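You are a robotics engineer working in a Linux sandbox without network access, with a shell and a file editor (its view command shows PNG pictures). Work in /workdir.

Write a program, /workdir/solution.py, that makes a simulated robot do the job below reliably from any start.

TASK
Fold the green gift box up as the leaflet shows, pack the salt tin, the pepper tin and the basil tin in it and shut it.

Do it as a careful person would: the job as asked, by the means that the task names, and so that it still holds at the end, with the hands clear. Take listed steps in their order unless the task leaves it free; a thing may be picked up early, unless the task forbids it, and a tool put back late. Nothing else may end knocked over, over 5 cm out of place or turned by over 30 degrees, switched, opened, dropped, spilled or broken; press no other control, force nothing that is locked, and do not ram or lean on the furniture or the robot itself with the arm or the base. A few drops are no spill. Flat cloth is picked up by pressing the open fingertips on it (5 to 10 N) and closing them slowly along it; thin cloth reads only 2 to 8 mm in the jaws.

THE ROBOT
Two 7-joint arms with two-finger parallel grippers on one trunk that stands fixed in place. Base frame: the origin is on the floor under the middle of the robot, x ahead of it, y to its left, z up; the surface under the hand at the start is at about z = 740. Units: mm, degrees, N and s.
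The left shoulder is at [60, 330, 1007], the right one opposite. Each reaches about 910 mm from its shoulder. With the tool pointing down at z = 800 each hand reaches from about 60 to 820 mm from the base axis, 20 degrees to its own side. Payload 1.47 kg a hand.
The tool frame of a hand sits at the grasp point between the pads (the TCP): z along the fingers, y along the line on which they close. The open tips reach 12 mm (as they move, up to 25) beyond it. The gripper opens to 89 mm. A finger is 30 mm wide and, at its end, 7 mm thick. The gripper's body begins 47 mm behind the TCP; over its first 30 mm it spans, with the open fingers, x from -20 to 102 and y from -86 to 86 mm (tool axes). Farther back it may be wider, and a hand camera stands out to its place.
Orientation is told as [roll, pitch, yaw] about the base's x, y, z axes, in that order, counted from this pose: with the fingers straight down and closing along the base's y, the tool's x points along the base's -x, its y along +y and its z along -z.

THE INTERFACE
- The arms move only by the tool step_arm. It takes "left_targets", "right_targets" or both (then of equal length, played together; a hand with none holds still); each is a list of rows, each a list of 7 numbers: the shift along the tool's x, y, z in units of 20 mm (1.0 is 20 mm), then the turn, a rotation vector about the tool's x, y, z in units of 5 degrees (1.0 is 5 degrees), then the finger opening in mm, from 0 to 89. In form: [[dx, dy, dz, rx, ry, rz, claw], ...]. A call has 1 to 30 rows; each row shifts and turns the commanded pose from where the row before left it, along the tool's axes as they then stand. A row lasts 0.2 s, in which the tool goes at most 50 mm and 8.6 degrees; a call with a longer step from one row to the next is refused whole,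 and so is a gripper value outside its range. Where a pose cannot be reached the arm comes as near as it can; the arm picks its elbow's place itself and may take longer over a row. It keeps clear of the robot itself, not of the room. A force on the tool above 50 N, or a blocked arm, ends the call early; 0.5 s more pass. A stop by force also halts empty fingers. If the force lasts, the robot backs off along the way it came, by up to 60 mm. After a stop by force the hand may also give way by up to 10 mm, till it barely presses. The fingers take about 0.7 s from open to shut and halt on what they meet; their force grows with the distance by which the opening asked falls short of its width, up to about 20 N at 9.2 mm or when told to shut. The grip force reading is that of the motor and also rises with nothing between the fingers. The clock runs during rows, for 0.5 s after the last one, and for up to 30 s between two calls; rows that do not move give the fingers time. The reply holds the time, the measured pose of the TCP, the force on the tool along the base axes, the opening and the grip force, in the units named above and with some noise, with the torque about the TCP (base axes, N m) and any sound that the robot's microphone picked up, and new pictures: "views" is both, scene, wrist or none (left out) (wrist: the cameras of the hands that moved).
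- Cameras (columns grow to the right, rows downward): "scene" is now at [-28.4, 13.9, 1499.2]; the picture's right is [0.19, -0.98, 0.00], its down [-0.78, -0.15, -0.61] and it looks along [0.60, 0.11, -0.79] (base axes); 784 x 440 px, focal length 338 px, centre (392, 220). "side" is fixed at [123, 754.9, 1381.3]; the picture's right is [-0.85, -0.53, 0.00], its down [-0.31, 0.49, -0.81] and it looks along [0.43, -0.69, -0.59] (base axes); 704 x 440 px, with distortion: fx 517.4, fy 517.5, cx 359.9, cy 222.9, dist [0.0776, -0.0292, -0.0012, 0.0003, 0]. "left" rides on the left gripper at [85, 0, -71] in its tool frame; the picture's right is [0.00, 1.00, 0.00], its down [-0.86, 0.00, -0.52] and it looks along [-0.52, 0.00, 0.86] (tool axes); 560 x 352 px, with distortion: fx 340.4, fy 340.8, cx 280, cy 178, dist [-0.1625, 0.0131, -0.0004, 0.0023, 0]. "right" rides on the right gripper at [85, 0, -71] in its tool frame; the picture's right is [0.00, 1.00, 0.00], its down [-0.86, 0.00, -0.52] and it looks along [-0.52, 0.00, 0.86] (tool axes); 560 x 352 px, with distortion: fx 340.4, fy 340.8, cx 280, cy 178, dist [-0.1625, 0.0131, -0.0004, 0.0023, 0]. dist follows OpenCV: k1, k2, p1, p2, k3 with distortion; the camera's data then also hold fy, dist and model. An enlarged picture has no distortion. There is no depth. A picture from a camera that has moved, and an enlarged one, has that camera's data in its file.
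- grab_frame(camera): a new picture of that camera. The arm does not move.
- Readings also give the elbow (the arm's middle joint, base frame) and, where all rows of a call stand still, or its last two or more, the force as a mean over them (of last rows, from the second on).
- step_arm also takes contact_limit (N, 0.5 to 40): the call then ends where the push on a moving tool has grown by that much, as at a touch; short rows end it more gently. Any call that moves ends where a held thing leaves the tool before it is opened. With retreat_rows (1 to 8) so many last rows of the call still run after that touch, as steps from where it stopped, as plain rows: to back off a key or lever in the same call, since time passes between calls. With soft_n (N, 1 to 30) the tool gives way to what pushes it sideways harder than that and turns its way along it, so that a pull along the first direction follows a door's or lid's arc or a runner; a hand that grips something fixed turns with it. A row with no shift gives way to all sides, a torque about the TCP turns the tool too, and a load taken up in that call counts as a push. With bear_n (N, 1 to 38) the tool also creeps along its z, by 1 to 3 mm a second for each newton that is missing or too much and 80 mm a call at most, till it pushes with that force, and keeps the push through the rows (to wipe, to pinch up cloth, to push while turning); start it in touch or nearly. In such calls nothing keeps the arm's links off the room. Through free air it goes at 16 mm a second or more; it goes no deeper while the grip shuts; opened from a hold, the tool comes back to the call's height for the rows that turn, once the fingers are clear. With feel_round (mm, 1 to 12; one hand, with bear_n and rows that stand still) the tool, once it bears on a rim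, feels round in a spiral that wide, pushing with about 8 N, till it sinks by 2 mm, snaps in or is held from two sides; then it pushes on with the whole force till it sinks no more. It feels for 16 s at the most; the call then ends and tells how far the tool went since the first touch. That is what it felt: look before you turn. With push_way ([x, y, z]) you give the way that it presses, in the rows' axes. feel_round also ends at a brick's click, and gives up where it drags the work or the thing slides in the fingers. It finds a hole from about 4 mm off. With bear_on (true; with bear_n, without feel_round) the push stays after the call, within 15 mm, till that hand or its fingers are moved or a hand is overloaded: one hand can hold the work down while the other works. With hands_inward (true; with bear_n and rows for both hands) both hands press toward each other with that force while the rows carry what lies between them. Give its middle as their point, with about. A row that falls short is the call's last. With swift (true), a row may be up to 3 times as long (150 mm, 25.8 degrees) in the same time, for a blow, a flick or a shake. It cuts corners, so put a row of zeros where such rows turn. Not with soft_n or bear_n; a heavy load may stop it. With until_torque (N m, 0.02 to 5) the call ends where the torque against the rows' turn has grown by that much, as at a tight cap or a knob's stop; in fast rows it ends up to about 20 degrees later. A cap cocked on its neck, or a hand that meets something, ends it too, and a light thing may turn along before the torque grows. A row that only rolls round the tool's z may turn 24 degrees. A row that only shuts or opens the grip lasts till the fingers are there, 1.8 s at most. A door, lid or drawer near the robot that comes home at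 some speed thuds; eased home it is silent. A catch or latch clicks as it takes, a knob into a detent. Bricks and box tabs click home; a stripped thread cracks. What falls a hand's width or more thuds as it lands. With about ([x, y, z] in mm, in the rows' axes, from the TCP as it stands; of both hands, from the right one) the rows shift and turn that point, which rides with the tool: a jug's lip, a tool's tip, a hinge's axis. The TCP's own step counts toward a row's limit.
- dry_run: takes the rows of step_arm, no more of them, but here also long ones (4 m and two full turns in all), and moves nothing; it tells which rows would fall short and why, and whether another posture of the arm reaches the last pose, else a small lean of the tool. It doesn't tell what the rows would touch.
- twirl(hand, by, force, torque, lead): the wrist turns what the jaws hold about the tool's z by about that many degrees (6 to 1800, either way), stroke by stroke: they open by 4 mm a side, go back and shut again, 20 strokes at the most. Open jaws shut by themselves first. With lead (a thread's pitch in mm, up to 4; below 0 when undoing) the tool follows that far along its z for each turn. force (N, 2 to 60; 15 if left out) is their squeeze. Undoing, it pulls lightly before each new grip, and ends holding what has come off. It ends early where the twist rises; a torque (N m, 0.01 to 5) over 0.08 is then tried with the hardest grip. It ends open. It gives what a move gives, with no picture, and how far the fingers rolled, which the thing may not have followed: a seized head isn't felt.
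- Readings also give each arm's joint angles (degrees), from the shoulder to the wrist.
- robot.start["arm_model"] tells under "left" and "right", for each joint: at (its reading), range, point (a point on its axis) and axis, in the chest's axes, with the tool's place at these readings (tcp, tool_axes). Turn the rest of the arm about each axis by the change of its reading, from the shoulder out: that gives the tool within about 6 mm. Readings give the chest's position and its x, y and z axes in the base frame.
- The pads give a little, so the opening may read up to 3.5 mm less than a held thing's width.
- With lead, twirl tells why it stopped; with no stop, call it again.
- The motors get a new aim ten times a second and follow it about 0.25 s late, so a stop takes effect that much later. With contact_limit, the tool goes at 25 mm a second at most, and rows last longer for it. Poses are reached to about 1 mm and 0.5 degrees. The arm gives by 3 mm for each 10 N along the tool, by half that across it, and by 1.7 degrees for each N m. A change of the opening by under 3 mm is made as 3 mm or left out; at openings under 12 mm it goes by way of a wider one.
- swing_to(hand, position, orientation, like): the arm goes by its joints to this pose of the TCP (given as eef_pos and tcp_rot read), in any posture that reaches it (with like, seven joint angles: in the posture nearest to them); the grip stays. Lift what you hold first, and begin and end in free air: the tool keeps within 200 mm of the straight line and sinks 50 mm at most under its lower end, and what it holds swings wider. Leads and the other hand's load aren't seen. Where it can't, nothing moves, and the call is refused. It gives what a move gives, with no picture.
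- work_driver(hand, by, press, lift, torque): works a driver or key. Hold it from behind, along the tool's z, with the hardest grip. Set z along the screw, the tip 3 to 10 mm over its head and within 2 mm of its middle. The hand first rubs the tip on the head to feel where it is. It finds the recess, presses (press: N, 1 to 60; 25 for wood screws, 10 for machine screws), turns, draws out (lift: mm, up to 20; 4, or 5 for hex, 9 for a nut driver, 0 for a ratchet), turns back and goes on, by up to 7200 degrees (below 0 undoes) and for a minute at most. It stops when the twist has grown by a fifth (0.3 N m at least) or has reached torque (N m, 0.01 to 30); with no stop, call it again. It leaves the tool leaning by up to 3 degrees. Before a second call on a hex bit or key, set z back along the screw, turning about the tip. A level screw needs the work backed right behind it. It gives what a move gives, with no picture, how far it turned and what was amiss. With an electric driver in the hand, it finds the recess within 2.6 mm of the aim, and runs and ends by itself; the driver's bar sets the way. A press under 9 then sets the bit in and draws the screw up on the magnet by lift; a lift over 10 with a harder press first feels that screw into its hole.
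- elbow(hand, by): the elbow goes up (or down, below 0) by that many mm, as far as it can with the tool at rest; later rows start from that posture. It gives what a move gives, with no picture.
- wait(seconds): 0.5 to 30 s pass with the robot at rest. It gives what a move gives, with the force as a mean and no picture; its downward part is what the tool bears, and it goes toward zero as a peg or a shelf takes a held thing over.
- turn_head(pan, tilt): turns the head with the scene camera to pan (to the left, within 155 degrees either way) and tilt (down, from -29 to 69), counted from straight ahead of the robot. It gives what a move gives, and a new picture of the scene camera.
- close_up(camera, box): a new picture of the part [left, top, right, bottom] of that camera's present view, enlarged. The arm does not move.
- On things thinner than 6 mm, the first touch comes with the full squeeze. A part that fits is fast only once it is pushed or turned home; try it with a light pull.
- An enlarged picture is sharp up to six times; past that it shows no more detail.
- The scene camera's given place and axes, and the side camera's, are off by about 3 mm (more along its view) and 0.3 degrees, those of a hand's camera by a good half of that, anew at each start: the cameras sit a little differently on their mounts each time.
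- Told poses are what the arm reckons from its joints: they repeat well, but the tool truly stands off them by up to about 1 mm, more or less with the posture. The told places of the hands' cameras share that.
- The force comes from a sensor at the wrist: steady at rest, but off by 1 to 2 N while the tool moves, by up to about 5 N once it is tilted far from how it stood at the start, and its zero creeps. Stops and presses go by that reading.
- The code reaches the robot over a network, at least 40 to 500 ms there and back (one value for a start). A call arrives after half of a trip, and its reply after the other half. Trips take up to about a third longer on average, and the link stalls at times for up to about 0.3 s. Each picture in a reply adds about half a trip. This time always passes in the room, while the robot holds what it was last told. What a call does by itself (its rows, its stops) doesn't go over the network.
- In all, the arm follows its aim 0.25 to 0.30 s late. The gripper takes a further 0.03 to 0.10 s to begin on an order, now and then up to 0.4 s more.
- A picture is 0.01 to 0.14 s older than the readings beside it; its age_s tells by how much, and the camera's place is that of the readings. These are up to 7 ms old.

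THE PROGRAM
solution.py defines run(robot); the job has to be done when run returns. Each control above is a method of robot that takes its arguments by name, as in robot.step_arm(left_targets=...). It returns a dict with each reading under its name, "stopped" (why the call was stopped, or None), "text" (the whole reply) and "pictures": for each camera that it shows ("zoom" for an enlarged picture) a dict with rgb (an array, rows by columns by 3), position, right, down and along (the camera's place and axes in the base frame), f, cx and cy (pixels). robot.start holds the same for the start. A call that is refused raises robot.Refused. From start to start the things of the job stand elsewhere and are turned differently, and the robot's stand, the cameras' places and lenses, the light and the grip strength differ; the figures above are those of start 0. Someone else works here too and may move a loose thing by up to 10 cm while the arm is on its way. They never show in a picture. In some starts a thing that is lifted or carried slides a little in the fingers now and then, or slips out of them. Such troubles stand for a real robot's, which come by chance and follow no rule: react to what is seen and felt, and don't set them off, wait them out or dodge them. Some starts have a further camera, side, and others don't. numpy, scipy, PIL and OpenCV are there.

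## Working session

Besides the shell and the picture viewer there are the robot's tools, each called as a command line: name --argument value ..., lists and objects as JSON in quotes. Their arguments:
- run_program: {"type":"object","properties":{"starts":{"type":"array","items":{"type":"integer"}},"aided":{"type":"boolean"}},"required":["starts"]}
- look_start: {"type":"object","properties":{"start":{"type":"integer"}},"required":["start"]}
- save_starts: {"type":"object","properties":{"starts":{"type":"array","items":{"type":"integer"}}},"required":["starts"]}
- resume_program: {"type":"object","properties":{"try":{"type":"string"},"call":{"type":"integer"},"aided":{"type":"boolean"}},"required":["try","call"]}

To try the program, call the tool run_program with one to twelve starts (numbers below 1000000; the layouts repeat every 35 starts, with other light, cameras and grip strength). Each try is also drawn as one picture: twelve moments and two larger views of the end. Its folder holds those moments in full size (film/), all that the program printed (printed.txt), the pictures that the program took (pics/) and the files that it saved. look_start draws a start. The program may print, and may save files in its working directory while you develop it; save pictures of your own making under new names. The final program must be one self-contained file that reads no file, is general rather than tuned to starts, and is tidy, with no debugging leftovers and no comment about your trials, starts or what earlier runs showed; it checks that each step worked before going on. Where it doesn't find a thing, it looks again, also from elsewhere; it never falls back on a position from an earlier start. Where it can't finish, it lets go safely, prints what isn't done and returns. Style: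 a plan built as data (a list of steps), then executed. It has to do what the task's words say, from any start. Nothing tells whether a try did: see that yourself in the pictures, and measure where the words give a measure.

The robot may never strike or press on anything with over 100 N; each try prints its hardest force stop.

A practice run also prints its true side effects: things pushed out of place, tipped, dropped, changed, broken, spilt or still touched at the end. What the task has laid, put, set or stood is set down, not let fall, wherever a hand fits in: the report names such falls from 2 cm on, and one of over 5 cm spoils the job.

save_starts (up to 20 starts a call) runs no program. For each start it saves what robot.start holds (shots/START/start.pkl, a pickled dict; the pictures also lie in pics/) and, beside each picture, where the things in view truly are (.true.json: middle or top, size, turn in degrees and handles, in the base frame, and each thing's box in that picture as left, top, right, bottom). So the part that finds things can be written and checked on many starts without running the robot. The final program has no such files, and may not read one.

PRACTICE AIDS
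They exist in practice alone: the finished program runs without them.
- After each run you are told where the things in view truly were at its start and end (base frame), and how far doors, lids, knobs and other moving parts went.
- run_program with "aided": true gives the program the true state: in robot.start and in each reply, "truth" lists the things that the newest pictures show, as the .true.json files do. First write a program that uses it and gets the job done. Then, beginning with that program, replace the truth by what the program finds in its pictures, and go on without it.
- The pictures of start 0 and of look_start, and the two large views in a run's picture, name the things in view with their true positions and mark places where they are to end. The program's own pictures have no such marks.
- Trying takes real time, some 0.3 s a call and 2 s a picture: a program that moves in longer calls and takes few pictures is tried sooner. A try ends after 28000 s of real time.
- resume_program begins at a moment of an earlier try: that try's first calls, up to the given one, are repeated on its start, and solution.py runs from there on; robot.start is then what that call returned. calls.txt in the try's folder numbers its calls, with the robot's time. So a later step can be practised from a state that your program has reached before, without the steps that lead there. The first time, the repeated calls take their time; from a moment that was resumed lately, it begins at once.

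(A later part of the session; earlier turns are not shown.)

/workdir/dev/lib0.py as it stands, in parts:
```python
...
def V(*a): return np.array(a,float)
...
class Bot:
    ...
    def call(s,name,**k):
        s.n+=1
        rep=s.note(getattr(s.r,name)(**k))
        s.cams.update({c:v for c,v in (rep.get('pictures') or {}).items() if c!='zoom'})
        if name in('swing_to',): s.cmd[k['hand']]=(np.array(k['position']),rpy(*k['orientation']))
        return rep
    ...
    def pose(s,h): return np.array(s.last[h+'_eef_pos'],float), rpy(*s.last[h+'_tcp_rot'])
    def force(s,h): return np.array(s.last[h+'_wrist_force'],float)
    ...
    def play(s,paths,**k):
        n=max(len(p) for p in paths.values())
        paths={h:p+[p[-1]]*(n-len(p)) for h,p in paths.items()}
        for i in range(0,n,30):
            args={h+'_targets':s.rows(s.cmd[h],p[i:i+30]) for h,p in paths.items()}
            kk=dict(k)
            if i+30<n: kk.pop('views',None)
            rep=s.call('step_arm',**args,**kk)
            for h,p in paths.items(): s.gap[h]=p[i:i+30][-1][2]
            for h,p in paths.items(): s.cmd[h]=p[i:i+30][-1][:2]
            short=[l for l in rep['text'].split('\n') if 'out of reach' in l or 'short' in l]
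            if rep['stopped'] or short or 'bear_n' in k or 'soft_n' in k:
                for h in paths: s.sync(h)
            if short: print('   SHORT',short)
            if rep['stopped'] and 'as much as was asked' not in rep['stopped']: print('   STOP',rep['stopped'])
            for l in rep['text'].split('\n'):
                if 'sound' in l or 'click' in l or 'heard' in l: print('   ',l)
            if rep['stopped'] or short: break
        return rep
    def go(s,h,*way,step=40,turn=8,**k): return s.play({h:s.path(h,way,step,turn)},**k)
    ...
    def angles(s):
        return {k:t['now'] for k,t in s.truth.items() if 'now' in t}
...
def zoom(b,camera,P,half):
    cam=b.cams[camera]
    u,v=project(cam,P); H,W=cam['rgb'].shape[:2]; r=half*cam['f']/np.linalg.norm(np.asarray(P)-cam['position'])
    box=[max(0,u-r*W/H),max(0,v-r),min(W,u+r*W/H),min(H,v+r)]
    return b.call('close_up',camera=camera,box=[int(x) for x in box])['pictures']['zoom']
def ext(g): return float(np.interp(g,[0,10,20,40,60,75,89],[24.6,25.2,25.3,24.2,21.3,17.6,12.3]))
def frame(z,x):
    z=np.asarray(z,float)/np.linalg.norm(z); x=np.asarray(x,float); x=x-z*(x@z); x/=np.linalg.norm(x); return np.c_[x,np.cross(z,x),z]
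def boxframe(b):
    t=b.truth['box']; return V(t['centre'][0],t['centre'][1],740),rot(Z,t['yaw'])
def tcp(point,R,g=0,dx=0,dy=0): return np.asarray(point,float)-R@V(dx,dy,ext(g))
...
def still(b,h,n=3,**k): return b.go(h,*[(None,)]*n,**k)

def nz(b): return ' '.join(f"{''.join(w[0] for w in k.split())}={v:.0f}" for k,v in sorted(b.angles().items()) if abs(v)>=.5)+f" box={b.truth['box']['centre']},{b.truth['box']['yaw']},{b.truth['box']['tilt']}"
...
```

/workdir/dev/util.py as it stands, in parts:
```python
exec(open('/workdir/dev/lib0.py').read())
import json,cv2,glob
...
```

run_program --starts '[9]' --aided true

```text
start 9: the program ran to its end; ended at 106 s after 101 calls; force stops 0; side effects: gift box is still touched; picture: runs/007_start9/film.png
truly, at the start (base frame, mm): green gift box middle [534.0, -63.0, 741.0], turned -93.0 degrees; salt tin middle [572.0, 237.0, 749.0], turned 156.0 degrees; green gift box inside top [538.0, -63.0, 743.0], turned -93.0 degrees; pepper tin middle [464.0, -324.0, 749.0], turned 143.0 degrees; basil tin middle [544.0, -438.0, 749.0], turned 162.0 degrees; green gift box left front ear middle [455.0, 50.0, 741.0], turned to -0.0 degrees (shut 90.0, open 0.0); green gift box left outer wall middle [539.0, 57.0, 741.0], turned to -0.0 degrees (shut 90.0, open 0.0); green gift box left wall top middle [541.0, 92.0, 741.0], turned to 0.0 degrees (shut 90.0, open 0.0); green gift box left inner wall middle [543.0, 126.0, 741.0], turned to 0.0 degrees (shut 90.0, open 0.0); green gift box front wall middle [449.0, -58.0, 741.0], turned to 0.0 degrees (shut 90.0, open 0.0); green gift box left back ear middle [623.0, 42.0, 741.0], turned to 0.0 degrees (shut 90.0, open 0.0); green gift box back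 wall middle [619.0, -67.0, 741.0], turned to -0.0 degrees (shut 90.0, open 0.0); green gift box right front ear middle [444.0, -167.0, 741.0], turned to -0.0 degrees (shut 90.0, open 0.0); green gift box left lid wing middle [708.0, 29.0, 741.0], turned to 0.0 degrees (shut 90.0, open 0.0); green gift box right outer wall middle [528.0, -182.0, 741.0], turned to -0.0 degrees (shut 90.0, open 0.0); green gift box right inner wall middle [525.0, -251.0, 741.0], turned to 0.0 degrees (shut 90.0, open 0.0)
truly, at the end (base frame, mm): green gift box middle [541.0, -58.0, 741.0], turned -95.0 degrees; salt tin middle [572.0, 237.0, 749.0], turned 156.0 degrees; green gift box inside top [545.0, -59.0, 743.0], turned -95.0 degrees; pepper tin middle [464.0, -324.0, 749.0], turned 143.0 degrees; basil tin middle [544.0, -438.0, 749.0], turned 162.0 degrees; green gift box right outer wall middle [531.0, -178.0, 742.0], turned to 0.0 degrees (shut 90.0, open 0.0); green gift box right back ear middle [616.0, -174.0, 742.0], turned to 0.0 degrees (shut 90.0, open 0.0); green gift box right wall top middle [528.0, -213.0, 742.0], turned to -0.0 degrees (shut 90.0, open 0.0); green gift box back wall middle [626.0, -66.0, 741.0], turned to 0.0 degrees (shut 90.0, open 0.0); green gift box front wall middle [456.0, -51.0, 742.0], turned to 0.6 degrees (shut 90.0, open 0.0); green gift box right inner wall middle [525.0, -247.0, 742.0], turned to -0.0 degrees (shut 90.0, open 0.0); green gift box left front ear middle [467.0, 57.0, 742.0], turned to -0.0 degrees (shut 90.0, open 0.0); green gift box right front ear middle [448.0, -160.0, 742.0], turned to 0.0 degrees (shut 90.0, open 0.0); green gift box right lid wing middle [702.0, -173.0, 742.0], turned to 0.0 degrees (shut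 90.0, open 0.0); green gift box lid middle [710.0, -73.0, 742.0], turned to -0.0 degrees (shut 90.0, open 0.0); green gift box left outer wall middle [551.0, 61.0, 742.0], turned to -0.0 degrees (shut 90.0, open 0.0)
truly, parts that move: green gift box left front ear turns from 90 (shut) to 0 (open) degrees: -0 at the start, -0 to -0 on the way, -0 at the end; green gift box left outer wall turns from 90 (shut) to 0 (open) degrees: -0 at the start, -0 to -0 on the way, -0 at the end; green gift box left wall top turns from 90 (shut) to 0 (open) degrees: 0 at the start, 0 to 0 on the way, -0 at the end; green gift box left inner wall turns from 90 (shut) to 0 (open) degrees: 0 at the start, 0 to 0 on the way, 0 at the end; green gift box front wall turns from 90 (shut) to 0 (open) degrees: 0 at the start, 0 to 5.2 on the way, 0.6 at the end; green gift box left back ear turns from 90 (shut) to 0 (open) degrees: 0 at the start, 0 to 0 on the way, 0 at the end; green gift box back wall turns from 90 (shut) to 0 (open) degrees: -0 at the start, -0 to -0 on the way, 0 at the end; green gift box right front ear turns from 90 (shut) to 0 (open) degrees: -0 at the start, -0 to -0 on the way, 0 at the end
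t the robot's body; short by 3.0 mm and 7.0 degrees)"]
   SHORT ["left hand out of reach, approached as far as the arm can: row 1 (row 1: the arm would meet the robot's body; short by 3.0 mm and 7.0 degrees)"]
   SHORT ["left hand out of reach, approached as far as the arm can: row 1 (row 1: the arm would meet the robot's body; short by 4.0 mm and 7.0 degrees)"]
   SHORT ["left hand out of reach, approached as far as the arm can: row 1 (row 1: the arm would meet the robot's body; short by 4.0 mm and 7.0 degrees)"]
   SHORT ["left hand out of reach, approached as far as the arm can: row 1 (row 1: the arm would meet the robot's body; short by 4.0 mm and 7.0 degrees)"]
   SHORT ["left hand out of reach, approached as far as the arm can: row 1 (row 1: the arm would meet the robot's body; short by 4.0 mm and 7.0 degrees)"]
   SHORT ["left hand out of reach, approached as far as the arm can: row 1 (row 1: the arm would meet the robot's body; short by 5.0 mm and 7.0 degrees)"]
   SHORT ["left hand out of reach, approached as far as the arm can: row 1 (row 1: the arm would meet the robot's body; short by 5.0 mm and 7.0 degrees)"]
   SHORT ["left hand out of reach, approached as far as the arm can: row 1 (row 1: the arm would meet the robot's body; short by 5.0 mm and 7.0 degrees)"]
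   SHORT ["left hand out of reach, approached as far as the arm can: row 1 (row 1: the arm would meet the robot's body; short by 5.0 mm and 7.0 degrees)"]
   SHORT ["left hand out of reach, approached as far as the arm can: row 1 (row 1: the arm would meet the robot's body; short by 5.0 mm and 7.0 degrees)"]
   SHORT ["left hand out of reach, approached as far as the arm can: row 1 (row 1: the arm would meet the robot's body; short by 5.0 mm and 7.0 degrees)"]
   SHORT ["left hand out of reach, approached as far as the arm can: row 1 (row 1: the arm would meet the robot's body; short by 6.0 mm and 7.0 degrees)"]
side 25 (-132.2,48.6 F 0.2,0.0 a1) (-132.3,47.9 F 0.2,0.2 a1) (-131.6,48.5 F 0.1,0.1 a1) (-131.6,48.4 F 0.1,0.3 a1) (-131.6,48.4 F 0.1,0.2 a1) (-131.6,48.4 F 0.0,0.2 a1) (-131.6,48.4 F -0.1,0.1 a1) (-131.6,48.4 F -0.1,0.1 a1) (-131.6,48.4 F 0.0,0.1 a1) (-131.6,48.4 F 0.2,0.2 a1) (-131.6,48.4 F 0.1,0.1 a1) (-131.6,48.4 F -0.0,0.2 a1) (-131.6,48.4 F 0.0,0.0 a1) (-131.6,48.4 F -0.1,0.0 a1) fw=1 box=[541.0, -58.0, 741.0],-95.0,0
   SHORT ["left hand out of reach, approached as far as the arm can: row 1 (row 1: the arm would meet the robot's body; short by 13.0 mm and 7.0 degrees)"]
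```

```bash
cd /workdir; d=$(ls -d runs/* | tail -1); grep -v SHORT $d/printed.txt | head -5; grep -n SHORT $d/printed.txt | head -3
```

```text
pad 2 (-125.9,0.2 F -0.2,0.4 a0) (-120.5,-0.0 F -1.7,2.7 a0) (-117.8,0.2 F -1.9,2.7 a0) (-117.3,0.2 F -3.6,3.6 a-0) (-117.1,0.1 F -4.9,4.3 a-0) (-116.7,0.2 F -6.3,4.9 a-0) (-116.1,0.3 F -7.0,5.1 a-0) (-114.7,0.1 F -6.2,3.5 a-0) (-113.7,0.2 F -8.2,5.5 a-0) (-113.4,0.2 F -6.0,1.9 a0) (-112.5,1.5 F -4.0,-0.5 a1) (-110.4,8.1 F -0.3,0.0 a1) (-109.2,14.3 F -0.1,0.1 a1) fw=1 box=[539.0, -60.0, 741.0],-94.0,0
outer 0 (-124.4,-0.3 F -0.0,0.5 a1) (-120.3,-0.1 F -1.0,2.4 a1) (-118.0,0.0 F -1.7,3.0 a1) (-116.6,-0.4 F -1.6,2.9 a1) (-116.7,-0.4 F -2.0,3.3 a1) (-115.2,-0.3 F -2.1,3.4 a1) (-113.6,-0.2 F -1.6,3.2 a1) (-113.4,-0.2 F -2.3,3.3 a1) (-113.2,-0.2 F -4.4,4.2 a1) (-113.2,-0.2 F -4.9,4.7 a1) (-112.7,-0.2 F -2.9,-0.3 a1) (-112.4,1.7 F -2.5,-0.9 a2) (-111.9,5.3 F -2.5,-1.0 a5) (-109.0,13.7 F 0.2,-0.2 a1) fw=1 box=[540.0, -59.0, 741.0],-94.0,0
outer 25 (-125.0,4.2 F -0.3,0.3 a1) (-121.4,4.1 F -1.4,2.3 a1) (-118.4,4.2 F -2.5,3.9 a1) (-117.6,4.1 F -2.0,2.9 a1) (-115.7,4.0 F -1.8,3.3 a1) (-115.3,4.1 F -1.9,3.1 a1) (-113.9,4.1 F -1.7,2.8 a1) (-113.5,4.2 F -2.0,2.8 a1) (-111.8,4.0 F -1.6,3.0 a1) (-111.3,4.1 F -2.1,3.1 a1) (-110.5,5.2 F -0.4,0.0 a1) (-110.9,7.4 F -0.2,-0.1 a1) (-110.1,11.6 F -0.1,0.1 a1) (-109.4,18.3 F -0.1,0.1 a1) fw=1 box=[540.0, -59.0, 741.0],-94.0,0
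outer -15 (-125.1,-0.6 F -0.0,0.6 a1) (-121.1,-0.7 F -0.5,2.5 a1) (-118.6,-1.0 F -1.8,3.8 a1) (-117.6,-0.5 F -2.0,3.6 a1) (-116.4,-0.8 F -2.1,3.7 a1) (-115.1,-0.7 F -2.1,4.0 a1) (-113.9,-0.8 F -2.0,4.1 a1) (-113.9,-0.8 F -1.9,4.0 a1) (-113.5,-0.8 F -4.3,5.3 a1) (-113.0,-0.8 F -5.3,3.7 a0) (-112.8,-0.7 F -3.2,1.0 a0) (-112.1,0.9 F -2.8,-0.7 a2) (-111.5,5.1 F -2.7,-1.0 a5) (-108.4,13.6 F 0.0,0.0 a1) fw=1 box=[541.0, -59.0, 741.0],-95.0,0
side 0 (-125.3,-0.0 F 0.0,0.3 a1) (-120.8,-0.3 F -1.1,1.9 a1) (-117.5,-0.2 F -1.4,2.6 a1) (-116.7,-0.1 F -1.5,3.1 a1) (-115.8,0.0 F -2.2,3.9 a1) (-114.4,-0.1 F -1.5,2.7 a1) (-113.1,-0.1 F -1.3,2.7 a1) (-112.5,-0.1 F -1.8,2.8 a1) (-111.8,-0.4 F -1.6,2.7 a1) (-110.0,-0.1 F -1.7,3.3 a1) (-110.1,0.9 F 0.1,0.0 a1) (-109.5,3.4 F 0.0,0.1 a1) (-109.8,7.2 F 0.3,-0.1 a1) (-108.1,14.1 F 0.2,0.1 a1) fw=1 box=[541.0, -58.0, 741.0],-95.0,0
6:   SHORT ["left hand out of reach, approached as far as the arm can: row 1 (row 1: the arm would meet the robot's body; short by 1.0 mm and 4.0 degrees)"]
7:   SHORT ["left hand out of reach, approached as far as the arm can: row 1 (row 1: the arm would meet the robot's body; short by 21.0 mm and 7.0 degrees)"]
8:   SHORT ["left hand out of reach, approached as far as the arm can: row 1 (row 1: the arm would meet the robot's body; short by 3.0 mm and 7.0 degrees)"]
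```

```bash
cd /workdir; python3 - <<'EOF'
s=open('dev/lib0.py').read()
s=s.replace("if short: print('   SHORT',short)","if short: print('   SHORT',[l[:10]+l[l.find('(row'):] for l in short]); s.shorts=getattr(s,'shorts',0)+1\n            if getattr(s,'shorts',0)>3: raise RuntimeError('short')")
open('dev/lib0.py','w').write(s)
EOF
cat > dev/e6.py <<'EOF'
def run(robot):
    b=Bot(robot)
    c,B=boxframe(b)
    W=lambda u,v,z: c+B@V(u,v,z)
    # B: u ~ -X, v ~ -Y
    Rr=B@frame(V(0,-.35,-1),X)
    b.go('left',(V(450,250,950),None,0))
    b.go('right',(tcp(W(30,40,60),Rr),Rr,0))
    b.go('right',(tcp(W(30,40,0),Rr,0,dy=6),),contact_limit=3)
    r=still(b,'right',2,bear_n=20,bear_on=True)
    c,B=boxframe(b)
    Rl=B@frame(V(0,.08,-1),X)
    sg=np.sign((Rl[:,1]@B)[1]); off=V(0,sg*6,ext(0))
    T=lambda v,z: W(30,v,z)-Rl@off
    def P():
        p,R=b.pose('left'); t=(p+R@off-c)@B; f=b.force('left')@B
        return f"({t[1]:.1f},{t[2]:.1f} F {f[1]:.1f},{f[2]:.1f} a{b.angles().get('front wall',-99):.1f})"
    def here(): p,R=b.pose('left'); return (p+R@off-c)@B
    b.go('left',(T(-125,50),Rl,0),(T(-125,15),),views='wrist')
    b.go('left',(T(-125,-8),Rl),contact_limit=2); out=[P()]
    z0=here()[2]-.3
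    b.go('left',(T(-120,z0),Rl)); out+=[P()]
    for v in np.arange(-118,-110,.7):
        b.go('left',(T(v,z0),Rl)); out+=[P()]
        if (b.force('left')@B)[1]<-7: break
    r0=-54-v
    for a in (2,4,6,8,12,16,20,25,30):
        t=np.radians(a); r0-=.15
        b.go('left',(T(-54-r0*np.cos(t),z0+r0*np.sin(t)),Rl)); out+=[P()]
    print(' '.join(out),nz(b))
    for vs in ((-95,-85,-75,-65,-56),(-56,-45,-40),(-40,-30,-20)):
        out=[]
        for v in vs:
            b.go('left',(T(v,30),Rl),step=10); still(b,'left'); out+=[P()]
        for k in range(12):
            v-=6
            b.go('left',(T(v,30),Rl),step=10); out+=[P()]
            if np.linalg.norm(b.force('left'))<.4 and k>2: break
        b.go('left',(T(v-5,30),Rl),step=10); out+=[P()]
        b.call('wait',seconds=10); out+=[P()]
        print(' '.join(out),nz(b))
    zoom(b,'side',W(0,-50,30),120)
EOF
cat dev/lib0.py dev/e6.py > solution.py
```

```text
(no output)
```

run_program --starts '[2]' --aided true

```text
start 2: the program ran to its end; ended at 107 s after 69 calls; force stops 0; side effects: gift box is still touched; picture: runs/008_start2/film.png
truly, at the start (base frame, mm): green gift box middle [588.0, 30.0, 741.0], turned -173.0 degrees; salt tin middle [536.0, 240.0, 749.0], turned -74.0 degrees; green gift box inside top [589.0, 26.0, 743.0], turned -173.0 degrees; pepper tin middle [542.0, -304.0, 749.0], turned 0.0 degrees; basil tin middle [553.0, -385.0, 749.0], turned 28.0 degrees; green gift box right lid wing middle [509.0, -151.0, 741.0], turned to 0.0 degrees (shut 90.0, open 0.0); green gift box right front ear middle [470.0, 100.0, 741.0], turned to -0.0 degrees (shut 90.0, open 0.0); green gift box right back ear middle [490.0, -67.0, 741.0], turned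 to 0.0 degrees (shut 90.0, open 0.0); green gift box right outer wall middle [469.0, 15.0, 741.0], turned to -0.0 degrees (shut 90.0, open 0.0); green gift box right wall top middle [434.0, 11.0, 741.0], turned to 0.0 degrees (shut 90.0, open 0.0); green gift box front wall middle [578.0, 114.0, 741.0], turned to 0.0 degrees (shut 90.0, open 0.0); green gift box right inner wall middle [400.0, 7.0, 741.0], turned to 0.0 degrees (shut 90.0, open 0.0); green gift box lid middle [609.0, -139.0, 741.0], turned to -0.0 degrees (shut 90.0, open 0.0); green gift box tuck flap middle [619.0, -218.0, 741.0], turned to -0.0 degrees (shut 90.0, open 0.0); green gift box back wall middle [599.0, -55.0, 741.0], turned to -0.0 degrees (shut 90.0, open 0.0); green gift box left front ear middle [686.0, 126.0, 741.0], turned to -0.0 degrees (shut 90.0, open 0.0)
truly, at the end (base frame, mm): green gift box middle [591.0, 34.0, 741.0], turned -173.0 degrees; salt tin middle [536.0, 240.0, 749.0], turned -74.0 degrees; green gift box inside top [592.0, 30.0, 743.0], turned -173.0 degrees; pepper tin middle [542.0, -304.0, 749.0], turned 0.0 degrees; basil tin middle [553.0, -385.0, 749.0], turned 28.0 degrees; green gift box back wall middle [601.0, -51.0, 741.0], turned to 0.0 degrees (shut 90.0, open 0.0); green gift box front wall middle [581.0, 119.0, 742.0], turned to -0.0 degrees (shut 90.0, open 0.0); green gift box right back ear middle [493.0, -62.0, 742.0], turned to 0.0 degrees (shut 90.0, open 0.0); green gift box right front ear middle [473.0, 105.0, 742.0], turned to 0.0 degrees (shut 90.0, open 0.0); green gift box right outer wall middle [472.0, 20.0, 742.0], turned to 0.0 degrees (shut 90.0, open 0.0); green gift box lid middle [611.0, -134.0, 741.0], turned to -0.0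 degrees (shut 90.0, open 0.0); green gift box right wall top middle [438.0, 16.0, 742.0], turned to -0.0 degrees (shut 90.0, open 0.0); green gift box right lid wing middle [512.0, -146.0, 741.0], turned to 0.0 degrees (shut 90.0, open 0.0); green gift box left back ear middle [709.0, -36.0, 742.0], turned to 0.0 degrees (shut 90.0, open 0.0); green gift box left front ear middle [689.0, 131.0, 742.0], turned to 0.0 degrees (shut 90.0, open 0.0); green gift box left outer wall middle [711.0, 48.0, 742.0], turned to 0.0 degrees (shut 90.0, open 0.0)
truly, parts that move: green gift box right lid wing turns from 90 (shut) to 0 (open) degrees: 0 at the start, 0 to 0 on the way, 0 at the end; green gift box right front ear turns from 90 (shut) to 0 (open) degrees: -0 at the start, -0 to -0 on the way, 0 at the end; green gift box right back ear turns from 90 (shut) to 0 (open) degrees: 0 at the start, 0 to 0 on the way, 0 at the end; green gift box right outer wall turns from 90 (shut) to 0 (open) degrees: -0 at the start, -0 to -0 on the way, 0 at the end; green gift box right wall top turns from 90 (shut) to 0 (open) degrees: 0 at the start, 0 to 0 on the way, -0 at the end; green gift box front wall turns from 90 (shut) to 0 (open) degrees: 0 at the start, 0 to 0 on the way, -0 at the end; green gift box right inner wall turns from 90 (shut) to 0 (open) degrees: 0 at the start, 0 to 0 on the way, -0 at the end; green gift box lid turns from 90 (shut) to 0 (open) degrees: -0 at the start, -0 to -0 on the way, -0 at the end
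(-125.5,0.5 F -0.4,0.3 a0.0) (-119.4,0.4 F -0.9,1.6 a0.0) (-117.8,0.3 F -1.5,2.4 a0.0) (-117.8,0.3 F -1.3,2.3 a0.0) (-117.3,0.3 F -2.1,3.0 a-0.0) (-115.9,2.0 F -3.0,4.8 a-0.0) (-115.9,2.1 F -2.9,4.4 a-0.0) (-115.2,2.4 F -3.2,5.0 a-0.0) (-114.4,2.6 F -3.8,6.3 a-0.0) (-114.2,2.5 F -3.5,5.9 a-0.0) (-113.4,2.4 F -3.7,6.2 a-0.0) (-112.8,2.8 F -3.7,6.1 a-0.0) (-112.2,2.9 F -3.7,6.6 a-0.0) (-111.3,2.6 F -3.4,6.3 a-0.0) (-110.1,3.3 F -2.2,4.7 a-0.0) (-109.9,3.8 F -0.0,0.2 a-0.0) (-108.2,4.5 F -0.4,0.2 a-0.0) (-108.6,7.2 F -0.2,-0.1 a-0.0) (-107.6,10.3 F -0.2,-0.3 a-0.0) (-107.0,14.1 F -0.1,0.0 a-0.0) (-105.7,17.9 F -0.2,-0.1 a-0.0) (-103.6,22.3 F -0.2,-0.2 a-0.0) (-101.0,27.2 F -0.3,0.0 a-0.0)  box=[591.0, 33.0, 741.0],-173.0,0
(-94.6,28.6 F -0.2,-0.1 a-0.0) (-84.6,28.9 F -0.1,-0.1 a-0.0) (-74.3,29.0 F -0.2,-0.1 a-0.0) (-64.4,28.6 F -0.4,-0.1 a-0.0) (-55.7,28.8 F -0.4,-0.1 a-0.0) (-61.6,29.0 F -0.2,0.0 a-0.0) (-67.3,28.6 F -0.4,-0.1 a-0.0) (-73.1,28.8 F -0.2,0.0 a-0.0) (-79.9,28.9 F -0.0,0.2 a-0.0) (-84.9,29.5 F -0.1,-0.3 a-0.0) (-84.7,29.3 F -0.1,-0.2 a-0.0)  box=[591.0, 34.0, 741.0],-173.0,0
(-56.0,29.1 F -0.3,0.0 a-0.0) (-44.9,28.6 F -0.4,0.0 a-0.0) (-39.6,29.2 F -0.0,0.0 a-0.0) (-45.5,29.6 F -0.1,0.2 a-0.0) (-51.1,29.4 F 0.1,0.0 a-0.0) (-57.2,29.1 F 0.0,-0.1 a-0.0) (-63.5,29.5 F -0.1,0.0 a-0.0) (-69.0,29.2 F -0.0,0.0 a-0.0) (-68.8,29.0 F 0.2,0.0 a-0.0)  box=[591.0, 34.0, 741.0],-173.0,0
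(-40.3,29.2 F 0.0,-0.2 a-0.0) (-29.6,28.6 F -0.0,0.0 a-0.0) (-19.8,28.9 F 0.0,-0.1 a-0.0) (-25.2,29.5 F 0.2,0.0 a-0.0) (-31.3,28.7 F 0.1,0.0 a-0.0) (-37.3,29.3 F 0.1,0.0 a-0.0) (-43.8,29.5 F 0.2,-0.1 a-0.0) (-48.7,29.0 F 0.2,0.0 a-0.0) (-48.4,29.0 F 0.2,0.2 a-0.0)  box=[591.0, 34.0, 741.0],-173.0,0
```

```bash
cd /workdir; cat > dev/e6.py <<'EOF'
def run(robot):
    b=Bot(robot)
    c,B=boxframe(b)
    W=lambda u,v,z: c+B@V(u,v,z)
    Rr=B@frame(V(0,-.35,-1),X)
    b.go('left',(V(450,250,950),None,0))
    b.go('right',(tcp(W(30,45,60),Rr),Rr,0))
    b.go('right',(tcp(W(30,45,0),Rr,0,dy=6),),contact_limit=3)
    r=still(b,'right',2,bear_n=20,bear_on=True)
    c,B=boxframe(b)
    Rl=B@frame(V(0,-.15,-1),X)
    sg=np.sign((Rl[:,1]@B)[1]); off=V(0,sg*6,ext(0))
    T=lambda v,z: W(30,v,z)-Rl@off
    def P():
        p,R=b.pose('left'); t=(p+R@off-c)@B; f=b.force('left')@B
        return f"({t[1]:.1f},{t[2]:.1f} F {f[1]:.1f},{f[2]:.1f} a{b.angles().get('front wall',-99):.1f})"
    def here(): p,R=b.pose('left'); return (p+R@off-c)@B
    b.go('left',(T(-125,50),Rl,0),(T(-125,15),),views='wrist')
    b.go('left',(T(-125,-8),Rl),contact_limit=2); out=[P()]
    z0=here()[2]-1.5
    b.go('left',(T(-120,z0),Rl)); out+=[P()]
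    for v in np.arange(-118,-110,.7):
        b.go('left',(T(v,z0),Rl)); out+=[P()]
        if (b.force('left')@B)[1]<-9: break
    r0=-54-v; z0+=1.2
    for a in (0,2,4,6,8,12,16,20,25,30):
        t=np.radians(a); r0-=.15
        b.go('left',(T(-54-r0*np.cos(t),z0+r0*np.sin(t)),Rl)); out+=[P()]
    print(' '.join(out),nz(b))
    if b.angles()['front wall']<10: return
    for vs in ((-95,-85,-75,-65,-56),(-56,-45,-40),(-40,-30,-20)):
        out=[]
        for v in vs:
            b.go('left',(T(v,30),Rl),step=10); still(b,'left'); out+=[P()]
        for k in range(12):
            v-=6
            b.go('left',(T(v,30),Rl),step=10); out+=[P()]
            if np.linalg.norm(b.force('left'))<.4 and k>2: break
        b.go('left',(T(v-5,30),Rl),step=10); out+=[P()]
        b.call('wait',seconds=10); out+=[P()]
        print(' '.join(out),nz(b))
    zoom(b,'side',W(0,-50,30),120)
EOF
cat dev/lib0.py dev/e6.py > solution.py
```

```text
(no output)
```

run_program --starts '[2]' --aided true

```text
start 2: the program ran to its end; ended at 31 s after 26 calls; force stops 0; side effects: gift box is still touched; gift box front is still touched; picture: runs/009_start2/film.png
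truly, at the start (base frame, mm): green gift box middle [588.0, 30.0, 741.0], turned -173.0 degrees; salt tin middle [536.0, 240.0, 749.0], turned -74.0 degrees; green gift box inside top [589.0, 26.0, 743.0], turned -173.0 degrees; pepper tin middle [542.0, -304.0, 749.0], turned 0.0 degrees; basil tin middle [553.0, -385.0, 749.0], turned 28.0 degrees; green gift box right lid wing middle [509.0, -151.0, 741.0], turned to 0.0 degrees (shut 90.0, open 0.0); green gift box right front ear middle [470.0, 100.0, 741.0], turned to -0.0 degrees (shut 90.0, open 0.0); green gift box right back ear middle [490.0, -67.0, 741.0], turned to 0.0 degrees (shut 90.0, open 0.0); green gift box right outer wall middle [469.0, 15.0, 741.0], turned to -0.0 degrees (shut 90.0, open 0.0); green gift box right wall top middle [434.0, 11.0, 741.0], turned to 0.0 degrees (shut 90.0, open 0.0); green gift box front wall middle [578.0, 114.0, 741.0], turned to 0.0 degrees (shut 90.0, open 0.0); green gift box right inner wall middle [400.0, 7.0, 741.0], turned to 0.0 degrees (shut 90.0, open 0.0); green gift box lid middle [609.0, -139.0, 741.0], turned to -0.0 degrees (shut 90.0, open 0.0); green gift box tuck flap middle [619.0, -218.0, 741.0], turned to -0.0 degrees (shut 90.0, open 0.0); green gift box back wall middle [599.0, -55.0, 741.0], turned to -0.0 degrees (shut 90.0, open 0.0); green gift box left front ear middle [686.0, 126.0, 741.0], turned to -0.0 degrees (shut 90.0, open 0.0)
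truly, at the end (base frame, mm): green gift box middle [592.0, 33.0, 747.0], turned -173.0 degrees; salt tin middle [536.0, 240.0, 749.0], turned -74.0 degrees; green gift box inside top [592.0, 28.0, 748.0], turned -173.0 degrees; pepper tin middle [542.0, -304.0, 749.0], turned 0.0 degrees; basil tin middle [553.0, -385.0, 749.0], turned 28.0 degrees; green gift box back wall middle [602.0, -52.0, 741.0], turned to 5.4 degrees (shut 90.0, open 0.0); green gift box front wall middle [581.0, 116.0, 760.0], turned to 9.3 degrees (shut 90.0, open 0.0); green gift box right back ear middle [494.0, -64.0, 741.0], turned to 0.0 degrees (shut 90.0, open 0.0); green gift box right front ear middle [474.0, 101.0, 759.0], turned to 0.0 degrees (shut 90.0, open 0.0); green gift box right outer wall middle [473.0, 18.0, 747.0], turned to 1.1 degrees (shut 90.0, open 0.0); green gift box lid middle [613.0, -135.0, 742.0], turned to -0.0 degrees (shut 90.0, open 0.0); green gift box right lid wing middle [513.0, -148.0, 742.0], turned to 0.0 degrees (shut 90.0, open 0.0); green gift box right wall top middle [438.0, 13.0, 748.0], turned to -0.0 degrees (shut 90.0, open 0.0); green gift box left front ear middle [689.0, 128.0, 759.0], turned to 0.0 degrees (shut 90.0, open 0.0); green gift box left back ear middle [710.0, -37.0, 742.0], turned to 0.0 degrees (shut 90.0, open 0.0); green gift box left outer wall middle [711.0, 47.0, 747.0], turned to 1.0 degrees (shut 90.0, open 0.0)
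truly, parts that move: green gift box right lid wing turns from 90 (shut) to 0 (open) degrees: 0 at the start, 0 to 0 on the way, 0 at the end; green gift box right front ear turns from 90 (shut) to 0 (open) degrees: -0 at the start, -0 to -0 on the way, 0 at the end; green gift box right back ear turns from 90 (shut) to 0 (open) degrees: 0 at the start, 0 to 0 on the way, 0 at the end; green gift box right outer wall turns from 90 (shut) to 0 (open) degrees: -0 at the start, -0 to 1.1 on the way, 1.1 at the end; green gift box right wall top turns from 90 (shut) to 0 (open) degrees: 0 at the start, 0 to 0 on the way, -0 at the end; green gift box front wall turns from 90 (shut) to 0 (open) degrees: 0 at the start, 0 to 9.3 on the way, 9.3 at the end; green gift box right inner wall turns from 90 (shut) to 0 (open) degrees: 0 at the start, 0 to 0 on the way, -0 at the end; green gift box lid turns from 90 (shut) to 0 (open) degrees: -0 at the start, -0 to -0 on the way, -0 at the end
(-124.8,-0.6 F 0.1,0.2 a0.0) (-120.8,-0.4 F -2.4,3.5 a0.0) (-118.6,-0.4 F -3.0,4.0 a-0.0) (-118.6,-0.4 F -3.1,3.9 a-0.0) (-118.6,-0.4 F -4.0,4.3 a-0.0) (-118.4,-0.4 F -5.1,4.6 a-0.0) (-118.4,-0.4 F -5.2,4.7 a-0.0) (-118.3,-0.4 F -6.3,4.9 a-0.0) (-118.4,-0.4 F -7.6,5.3 a-0.0) (-118.4,-0.4 F -8.5,6.4 a-0.0) (-118.3,-0.4 F -9.2,6.8 a-0.0) (-118.3,-0.4 F -8.9,4.9 a-0.0) (-118.2,-0.4 F -7.8,0.7 a0.0) (-118.2,1.1 F -7.6,-0.3 a1.3) (-117.8,3.5 F -8.4,-0.2 a2.1) (-117.7,5.2 F -8.4,-0.3 a2.6) (-117.4,9.2 F -8.5,-0.1 a3.3) (-117.0,12.3 F -9.9,-0.1 a4.2) (-116.5,15.4 F -10.8,0.3 a5.3) (-115.4,21.7 F -12.2,0.7 a7.4) (-114.4,25.4 F -13.7,1.1 a9.2) bw=5 fw=9 low=1 row=1 box=[592.0, 33.0, 747.0],-173.0,5
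```

```bash
cd /workdir; sed -i 's/W(30,45,60)/W(30,15,60)/; s/W(30,45,0)/W(30,15,0)/; s/V(0,-.35,-1)/V(0,-.45,-1)/; s/<-9: break/<-8: break/; s/r0-=.15/r0-=0/' dev/e6.py; cat dev/lib0.py dev/e6.py > solution.py
```

```text
(no output)
```

run_program --starts '[2]' --aided true

```text
start 2: the program ran to its end; ended at 29 s after 24 calls; force stops 0; side effects: gift box is still touched; picture: runs/010_start2/film.png
truly, at the start (base frame, mm): green gift box middle [588.0, 30.0, 741.0], turned -173.0 degrees; salt tin middle [536.0, 240.0, 749.0], turned -74.0 degrees; green gift box inside top [589.0, 26.0, 743.0], turned -173.0 degrees; pepper tin middle [542.0, -304.0, 749.0], turned 0.0 degrees; basil tin middle [553.0, -385.0, 749.0], turned 28.0 degrees; green gift box right lid wing middle [509.0, -151.0, 741.0], turned to 0.0 degrees (shut 90.0, open 0.0); green gift box right front ear middle [470.0, 100.0, 741.0], turned to -0.0 degrees (shut 90.0, open 0.0); green gift box right back ear middle [490.0, -67.0, 741.0], turned to 0.0 degrees (shut 90.0, open 0.0); green gift box right outer wall middle [469.0, 15.0, 741.0], turned to -0.0 degrees (shut 90.0, open 0.0); green gift box right wall top middle [434.0, 11.0, 741.0], turned to 0.0 degrees (shut 90.0, open 0.0); green gift box front wall middle [578.0, 114.0, 741.0], turned to 0.0 degrees (shut 90.0, open 0.0); green gift box right inner wall middle [400.0, 7.0, 741.0], turned to 0.0 degrees (shut 90.0, open 0.0); green gift box lid middle [609.0, -139.0, 741.0], turned to -0.0 degrees (shut 90.0, open 0.0); green gift box tuck flap middle [619.0, -218.0, 741.0], turned to -0.0 degrees (shut 90.0, open 0.0); green gift box back wall middle [599.0, -55.0, 741.0], turned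 to -0.0 degrees (shut 90.0, open 0.0); green gift box left front ear middle [686.0, 126.0, 741.0], turned to -0.0 degrees (shut 90.0, open 0.0)
truly, at the end (base frame, mm): green gift box middle [591.0, 35.0, 741.0], turned -173.0 degrees; salt tin middle [536.0, 240.0, 749.0], turned -74.0 degrees; green gift box inside top [591.0, 31.0, 743.0], turned -173.0 degrees; pepper tin middle [542.0, -304.0, 749.0], turned 0.0 degrees; basil tin middle [553.0, -385.0, 749.0], turned 28.0 degrees; green gift box front wall middle [580.0, 119.0, 742.0], turned to 0.0 degrees (shut 90.0, open 0.0); green gift box back wall middle [601.0, -50.0, 741.0], turned to 0.0 degrees (shut 90.0, open 0.0); green gift box right outer wall middle [471.0, 20.0, 742.0], turned to 0.0 degrees (shut 90.0, open 0.0); green gift box right front ear middle [472.0, 105.0, 742.0], turned to 0.0 degrees (shut 90.0, open 0.0); green gift box right back ear middle [493.0, -62.0, 742.0], turned to 0.0 degrees (shut 90.0, open 0.0); green gift box right wall top middle [437.0, 16.0, 742.0], turned to -0.0 degrees (shut 90.0, open 0.0); green gift box lid middle [611.0, -133.0, 741.0], turned to -0.0 degrees (shut 90.0, open 0.0); green gift box left front ear middle [688.0, 132.0, 742.0], turned to 0.0 degrees (shut 90.0, open 0.0); green gift box left back ear middle [709.0, -35.0, 742.0], turned to 0.0 degrees (shut 90.0, open 0.0); green gift box left outer wall middle [710.0, 49.0, 742.0], turned to 0.0 degrees (shut 90.0, open 0.0); green gift box right lid wing middle [512.0, -146.0, 742.0], turned to 0.0 degrees (shut 90.0, open 0.0)
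truly, parts that move: green gift box right lid wing turns from 90 (shut) to 0 (open) degrees: 0 at the start, 0 to 0 on the way, 0 at the end; green gift box right front ear turns from 90 (shut) to 0 (open) degrees: -0 at the start, -0 to -0 on the way, 0 at the end; green gift box right back ear turns from 90 (shut) to 0 (open) degrees: 0 at the start, 0 to 0 on the way, 0 at the end; green gift box right outer wall turns from 90 (shut) to 0 (open) degrees: -0 at the start, -0 to -0 on the way, 0 at the end; green gift box right wall top turns from 90 (shut) to 0 (open) degrees: 0 at the start, 0 to 0 on the way, -0 at the end; green gift box front wall turns from 90 (shut) to 0 (open) degrees: 0 at the start, 0 to 12.5 on the way, 0 at the end; green gift box right inner wall turns from 90 (shut) to 0 (open) degrees: 0 at the start, 0 to 0 on the way, -0 at the end; green gift box lid turns from 90 (shut) to 0 (open) degrees: -0 at the start, -0 to -0 on the way, -0 at the end
(-124.7,-0.4 F -0.0,0.1 a0.0) (-121.2,-0.4 F -2.0,3.0 a0.0) (-119.0,-0.4 F -2.7,3.8 a-0.0) (-119.1,-0.4 F -3.9,4.3 a-0.0) (-119.0,-0.4 F -3.9,4.4 a-0.0) (-118.9,-0.4 F -5.8,5.8 a0.0) (-118.8,-0.4 F -6.9,6.0 a-0.0) (-118.8,-0.4 F -7.0,6.1 a-0.0) (-118.7,-0.4 F -8.3,6.4 a-0.0) (-118.7,-0.5 F -7.8,4.4 a0.0) (-118.6,-0.5 F -6.7,0.4 a0.0) (-118.7,1.5 F -6.3,-0.6 a1.7) (-118.5,3.7 F -6.4,-0.8 a3.8) (-118.4,5.9 F -6.0,-1.1 a6.0) (-117.9,9.2 F -5.9,-1.7 a9.0) (-117.0,13.3 F -6.2,-1.8 a12.5) (-109.7,20.0 F -0.1,0.3 a0.0) (-108.3,24.7 F -0.2,0.0 a0.0) (-105.1,29.2 F -0.2,0.2 a0.0)  box=[591.0, 35.0, 741.0],-173.0,0
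```

```bash
cd /workdir; sed -i 's/<-8: break/<-14: break/; s/bear_n=20/bear_n=30/; s/np.arange(-118,-110,.7)/np.arange(-116,-100,1.5)/; s/(0,2,4,6,8,12,16,20,25,30)/(0,4,8,12,16,20,25,30,35,40,50)/; s/r0-=0/r0+=0/' dev/e6.py; python3 - <<'EOF'
s=open('/workdir/dev/e6.py').read()
s=s.replace("""        return f"({t[1]:.1f},{t[2]:.1f} F {f[1]:.1f},{f[2]:.1f} a{b.angles().get('front wall',-99):.1f})\"""","""        dv=((boxframe(b)[0]-c)@B)[1]
        return f"({t[1]:.1f},{t[2]:.1f} F {f[1]:.1f},{f[2]:.1f} a{b.angles().get('front wall',-99):.1f} M{f[2]*(t[1]+54-dv)-f[1]*(t[2]-1):.0f})\"""")
s=s.replace("b.go('left',(T(-54-r0*np.cos(t),z0+r0*np.sin(t)),Rl)); out+=[P()]","b.go('left',(T(-54-62.5*np.cos(t)+(62.5-r0),z0+62.5*np.sin(t)),Rl)); out+=[P()]")
s=s.replace("    for vs in ((-95","    b.go('left',(T(-125,50),Rl),step=10); print(P()); b.call('wait',seconds=10); print(P()); b.go('left',(T(-125,20),Rl),step=10)\n    for vs in ((-95")
open('/workdir/dev/e6.py','w').write(s)
EOF
cat dev/lib0.py dev/e6.py > solution.py
```

```text
(no output)
```

run_program --starts '[2]' --aided true

```text
start 2: the program ran to its end; ended at 118 s after 70 calls; force stops 1, the hardest at 50 N; side effects: gift box is still touched; picture: runs/011_start2/film.png
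truly, at the start (base frame, mm): green gift box middle [588.0, 30.0, 741.0], turned -173.0 degrees; salt tin middle [536.0, 240.0, 749.0], turned -74.0 degrees; green gift box inside top [589.0, 26.0, 743.0], turned -173.0 degrees; pepper tin middle [542.0, -304.0, 749.0], turned 0.0 degrees; basil tin middle [553.0, -385.0, 749.0], turned 28.0 degrees; green gift box right lid wing middle [509.0, -151.0, 741.0], turned to 0.0 degrees (shut 90.0, open 0.0); green gift box right front ear middle [470.0, 100.0, 741.0], turned to -0.0 degrees (shut 90.0, open 0.0); green gift box right back ear middle [490.0, -67.0, 741.0], turned to 0.0 degrees (shut 90.0, open 0.0); green gift box right outer wall middle [469.0, 15.0, 741.0], turned to -0.0 degrees (shut 90.0, open 0.0); green gift box right wall top middle [434.0, 11.0, 741.0], turned to 0.0 degrees (shut 90.0, open 0.0); green gift box front wall middle [578.0, 114.0, 741.0], turned to 0.0 degrees (shut 90.0, open 0.0); green gift box right inner wall middle [400.0, 7.0, 741.0], turned to 0.0 degrees (shut 90.0, open 0.0); green gift box lid middle [609.0, -139.0, 741.0], turned to -0.0 degrees (shut 90.0, open 0.0); green gift box tuck flap middle [619.0, -218.0, 741.0], turned to -0.0 degrees (shut 90.0, open 0.0); green gift box back wall middle [599.0, -55.0, 741.0], turned to -0.0 degrees (shut 90.0, open 0.0); green gift box left front ear middle [686.0, 126.0, 741.0], turned to -0.0 degrees (shut 90.0, open 0.0)
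truly, at the end (base frame, mm): green gift box middle [599.0, -8.0, 741.0], turned -167.0 degrees; salt tin middle [536.0, 240.0, 749.0], turned -74.0 degrees; green gift box inside top [600.0, -12.0, 743.0], turned -167.0 degrees; pepper tin middle [542.0, -305.0, 749.0], turned -2.0 degrees; basil tin middle [553.0, -385.0, 749.0], turned 28.0 degrees; green gift box front wall middle [581.0, 73.0, 754.0], turned to 24.0 degrees (shut 90.0, open 0.0); green gift box right outer wall middle [482.0, -35.0, 742.0], turned to 0.0 degrees (shut 90.0, open 0.0); green gift box right front ear middle [475.0, 47.0, 754.0], turned to -0.0 degrees (shut 90.0, open 0.0); green gift box back wall middle [618.0, -91.0, 741.0], turned to -0.0 degrees (shut 90.0, open 0.0); green gift box right back ear middle [512.0, -114.0, 742.0], turned to 0.1 degrees (shut 90.0, open 0.0); green gift box right wall top middle [448.0, -42.0, 742.0], turned to -0.0 degrees (shut 90.0, open 0.0); green gift box left front ear middle [687.0, 96.0, 754.0], turned to 0.0 degrees (shut 90.0, open 0.0); green gift box left outer wall middle [716.0, 19.0, 741.0], turned to -0.0 degrees (shut 90.0, open 0.0); green gift box right inner wall middle [415.0, -50.0, 742.0], turned to -0.0 degrees (shut 90.0, open 0.0); green gift box left back ear middle [724.0, -66.0, 742.0], turned to 0.1 degrees (shut 90.0, open 0.0); green gift box left wall top middle [750.0, 27.0, 742.0], turned to 0.1 degrees (shut 90.0, open 0.0)
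truly, parts that move: green gift box right lid wing turns from 90 (shut) to 0 (open) degrees: 0 at the start, 0 to 0 on the way, 0 at the end; green gift box right front ear turns from 90 (shut) to 0 (open) degrees: -0 at the start, -0 to -0 on the way, -0 at the end; green gift box right back ear turns from 90 (shut) to 0 (open) degrees: 0 at the start, 0 to 0.1 on the way, 0.1 at the end; green gift box right outer wall turns from 90 (shut) to 0 (open) degrees: -0 at the start, -0 to 0.1 on the way, 0 at the end; green gift box right wall top turns from 90 (shut) to 0 (open) degrees: 0 at the start, 0 to 0 on the way, -0 at the end; green gift box front wall turns from 90 (shut) to 0 (open) degrees: 0 at the start, 0 to 54 on the way, 24 at the end; green gift box right inner wall turns from 90 (shut) to 0 (open) degrees: 0 at the start, 0 to 0 on the way, -0 at the end; green gift box lid turns from 90 (shut) to 0 (open) degrees: -0 at the start, -0 to 0.1 on the way, 0 at the end
(-124.7,-0.4 F 0.2,-0.1 a0.0 M7) (-120.8,-0.4 F -2.8,3.9 a-0.0 M-254) (-120.2,-0.7 F -7.2,5.3 a-0.0 M-349) (-120.1,-0.7 F -7.9,5.8 a-0.0 M-382) (-119.9,-0.7 F -10.1,6.3 a-0.0 M-415) (-119.7,-0.7 F -12.1,7.7 a-0.0 M-505) (-119.6,-0.6 F -13.1,7.9 a-0.0 M-518) (-119.5,-0.7 F -15.4,8.5 a-0.0 M-559) (-119.4,-0.7 F -15.1,6.9 a0.0 M-458) (-119.4,0.1 F -13.2,-0.1 a0.8 M-5) (-119.0,4.7 F -13.3,-0.2 a5.0 M62) (-118.4,9.1 F -13.1,-0.4 a9.1 M131) (-117.7,12.5 F -14.0,0.0 a12.2 M161) (-116.5,17.4 F -13.4,0.0 a16.8 M220) (-114.2,23.3 F -14.1,1.8 a22.7 M212) (-111.4,28.9 F -13.8,3.2 a28.5 M211) (-108.1,34.4 F -13.9,4.7 a34.3 M224) (-104.2,39.5 F -13.0,6.0 a40.1 M216) (-93.2,49.9 F -11.1,8.8 a54.0 M221) fw=54 box=[592.0, 37.0, 741.0],-173.0,0
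(-124.2,50.5 F -0.0,0.1 a23.4 M-5)
(-124.0,50.4 F -0.1,0.0 a23.4 M6)
   STOP stopped in row 2 (right hand): the force on the tool passed its limit at 50 N (the readings are from after the stop); the commanded pose is now the measured one
(-107.4,33.1 F -17.5,11.0 a37.0 M-8) (-101.0,36.2 F -23.5,17.4 a41.2 M-37) (-93.2,39.8 F -2.3,-0.8 a40.8 M128) (-67.8,32.8 F -5.4,2.5 a36.7 M46) (-57.5,31.7 F -4.8,1.6 a35.2 M65) (-61.1,31.8 F -0.1,0.0 a24.1 M3) (-68.1,30.9 F -0.2,-0.2 a24.1 M19) (-73.9,31.4 F -0.1,0.0 a24.1 M3) (-79.6,30.9 F -0.0,0.0 a24.1 M1) (-84.2,31.3 F -0.1,0.0 a24.1 M3) (-84.4,31.0 F -0.0,-0.1 a24.1 M9) fw=24 box=[600.0, -13.0, 741.0],-170.0,0
(-55.7,31.3 F -0.1,0.1 a24.1 M-2) (-49.0,30.9 F -6.9,1.7 a24.1 M134) (-46.5,31.1 F -10.0,2.7 a24.1 M189) (-48.1,31.3 F -4.1,1.3 a24.1 M69) (-51.2,31.7 F -0.9,1.1 a24.1 M-22) (-57.8,30.6 F 0.2,0.1 a24.1 M-10) (-63.3,30.9 F -0.0,-0.1 a24.1 M6) (-69.0,31.1 F 0.2,0.0 a24.1 M-7) (-68.7,31.1 F 0.2,0.0 a24.1 M-7) fw=24 box=[600.0, -11.0, 741.0],-169.0,0
(-46.0,31.0 F -10.2,2.4 a24.0 M209) (-40.6,30.9 F -17.7,4.4 a24.0 M365) (-34.8,31.0 F -23.6,5.3 a24.0 M524) (-36.5,31.5 F -16.6,3.3 a24.0 M384) (-39.2,31.4 F -12.2,3.4 a24.0 M243) (-42.3,31.6 F -8.7,3.3 a24.0 M144) (-46.0,32.0 F -5.3,2.4 a24.0 M71) (-49.0,32.4 F -1.8,2.6 a24.0 M-48) (-55.1,30.7 F 0.2,-0.1 a24.0 M-2) (-60.7,30.8 F 0.1,0.0 a24.0 M-3) (-60.4,30.8 F 0.3,0.1 a24.0 M-14) fw=24 box=[599.0, -8.0, 741.0],-167.0,0
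```

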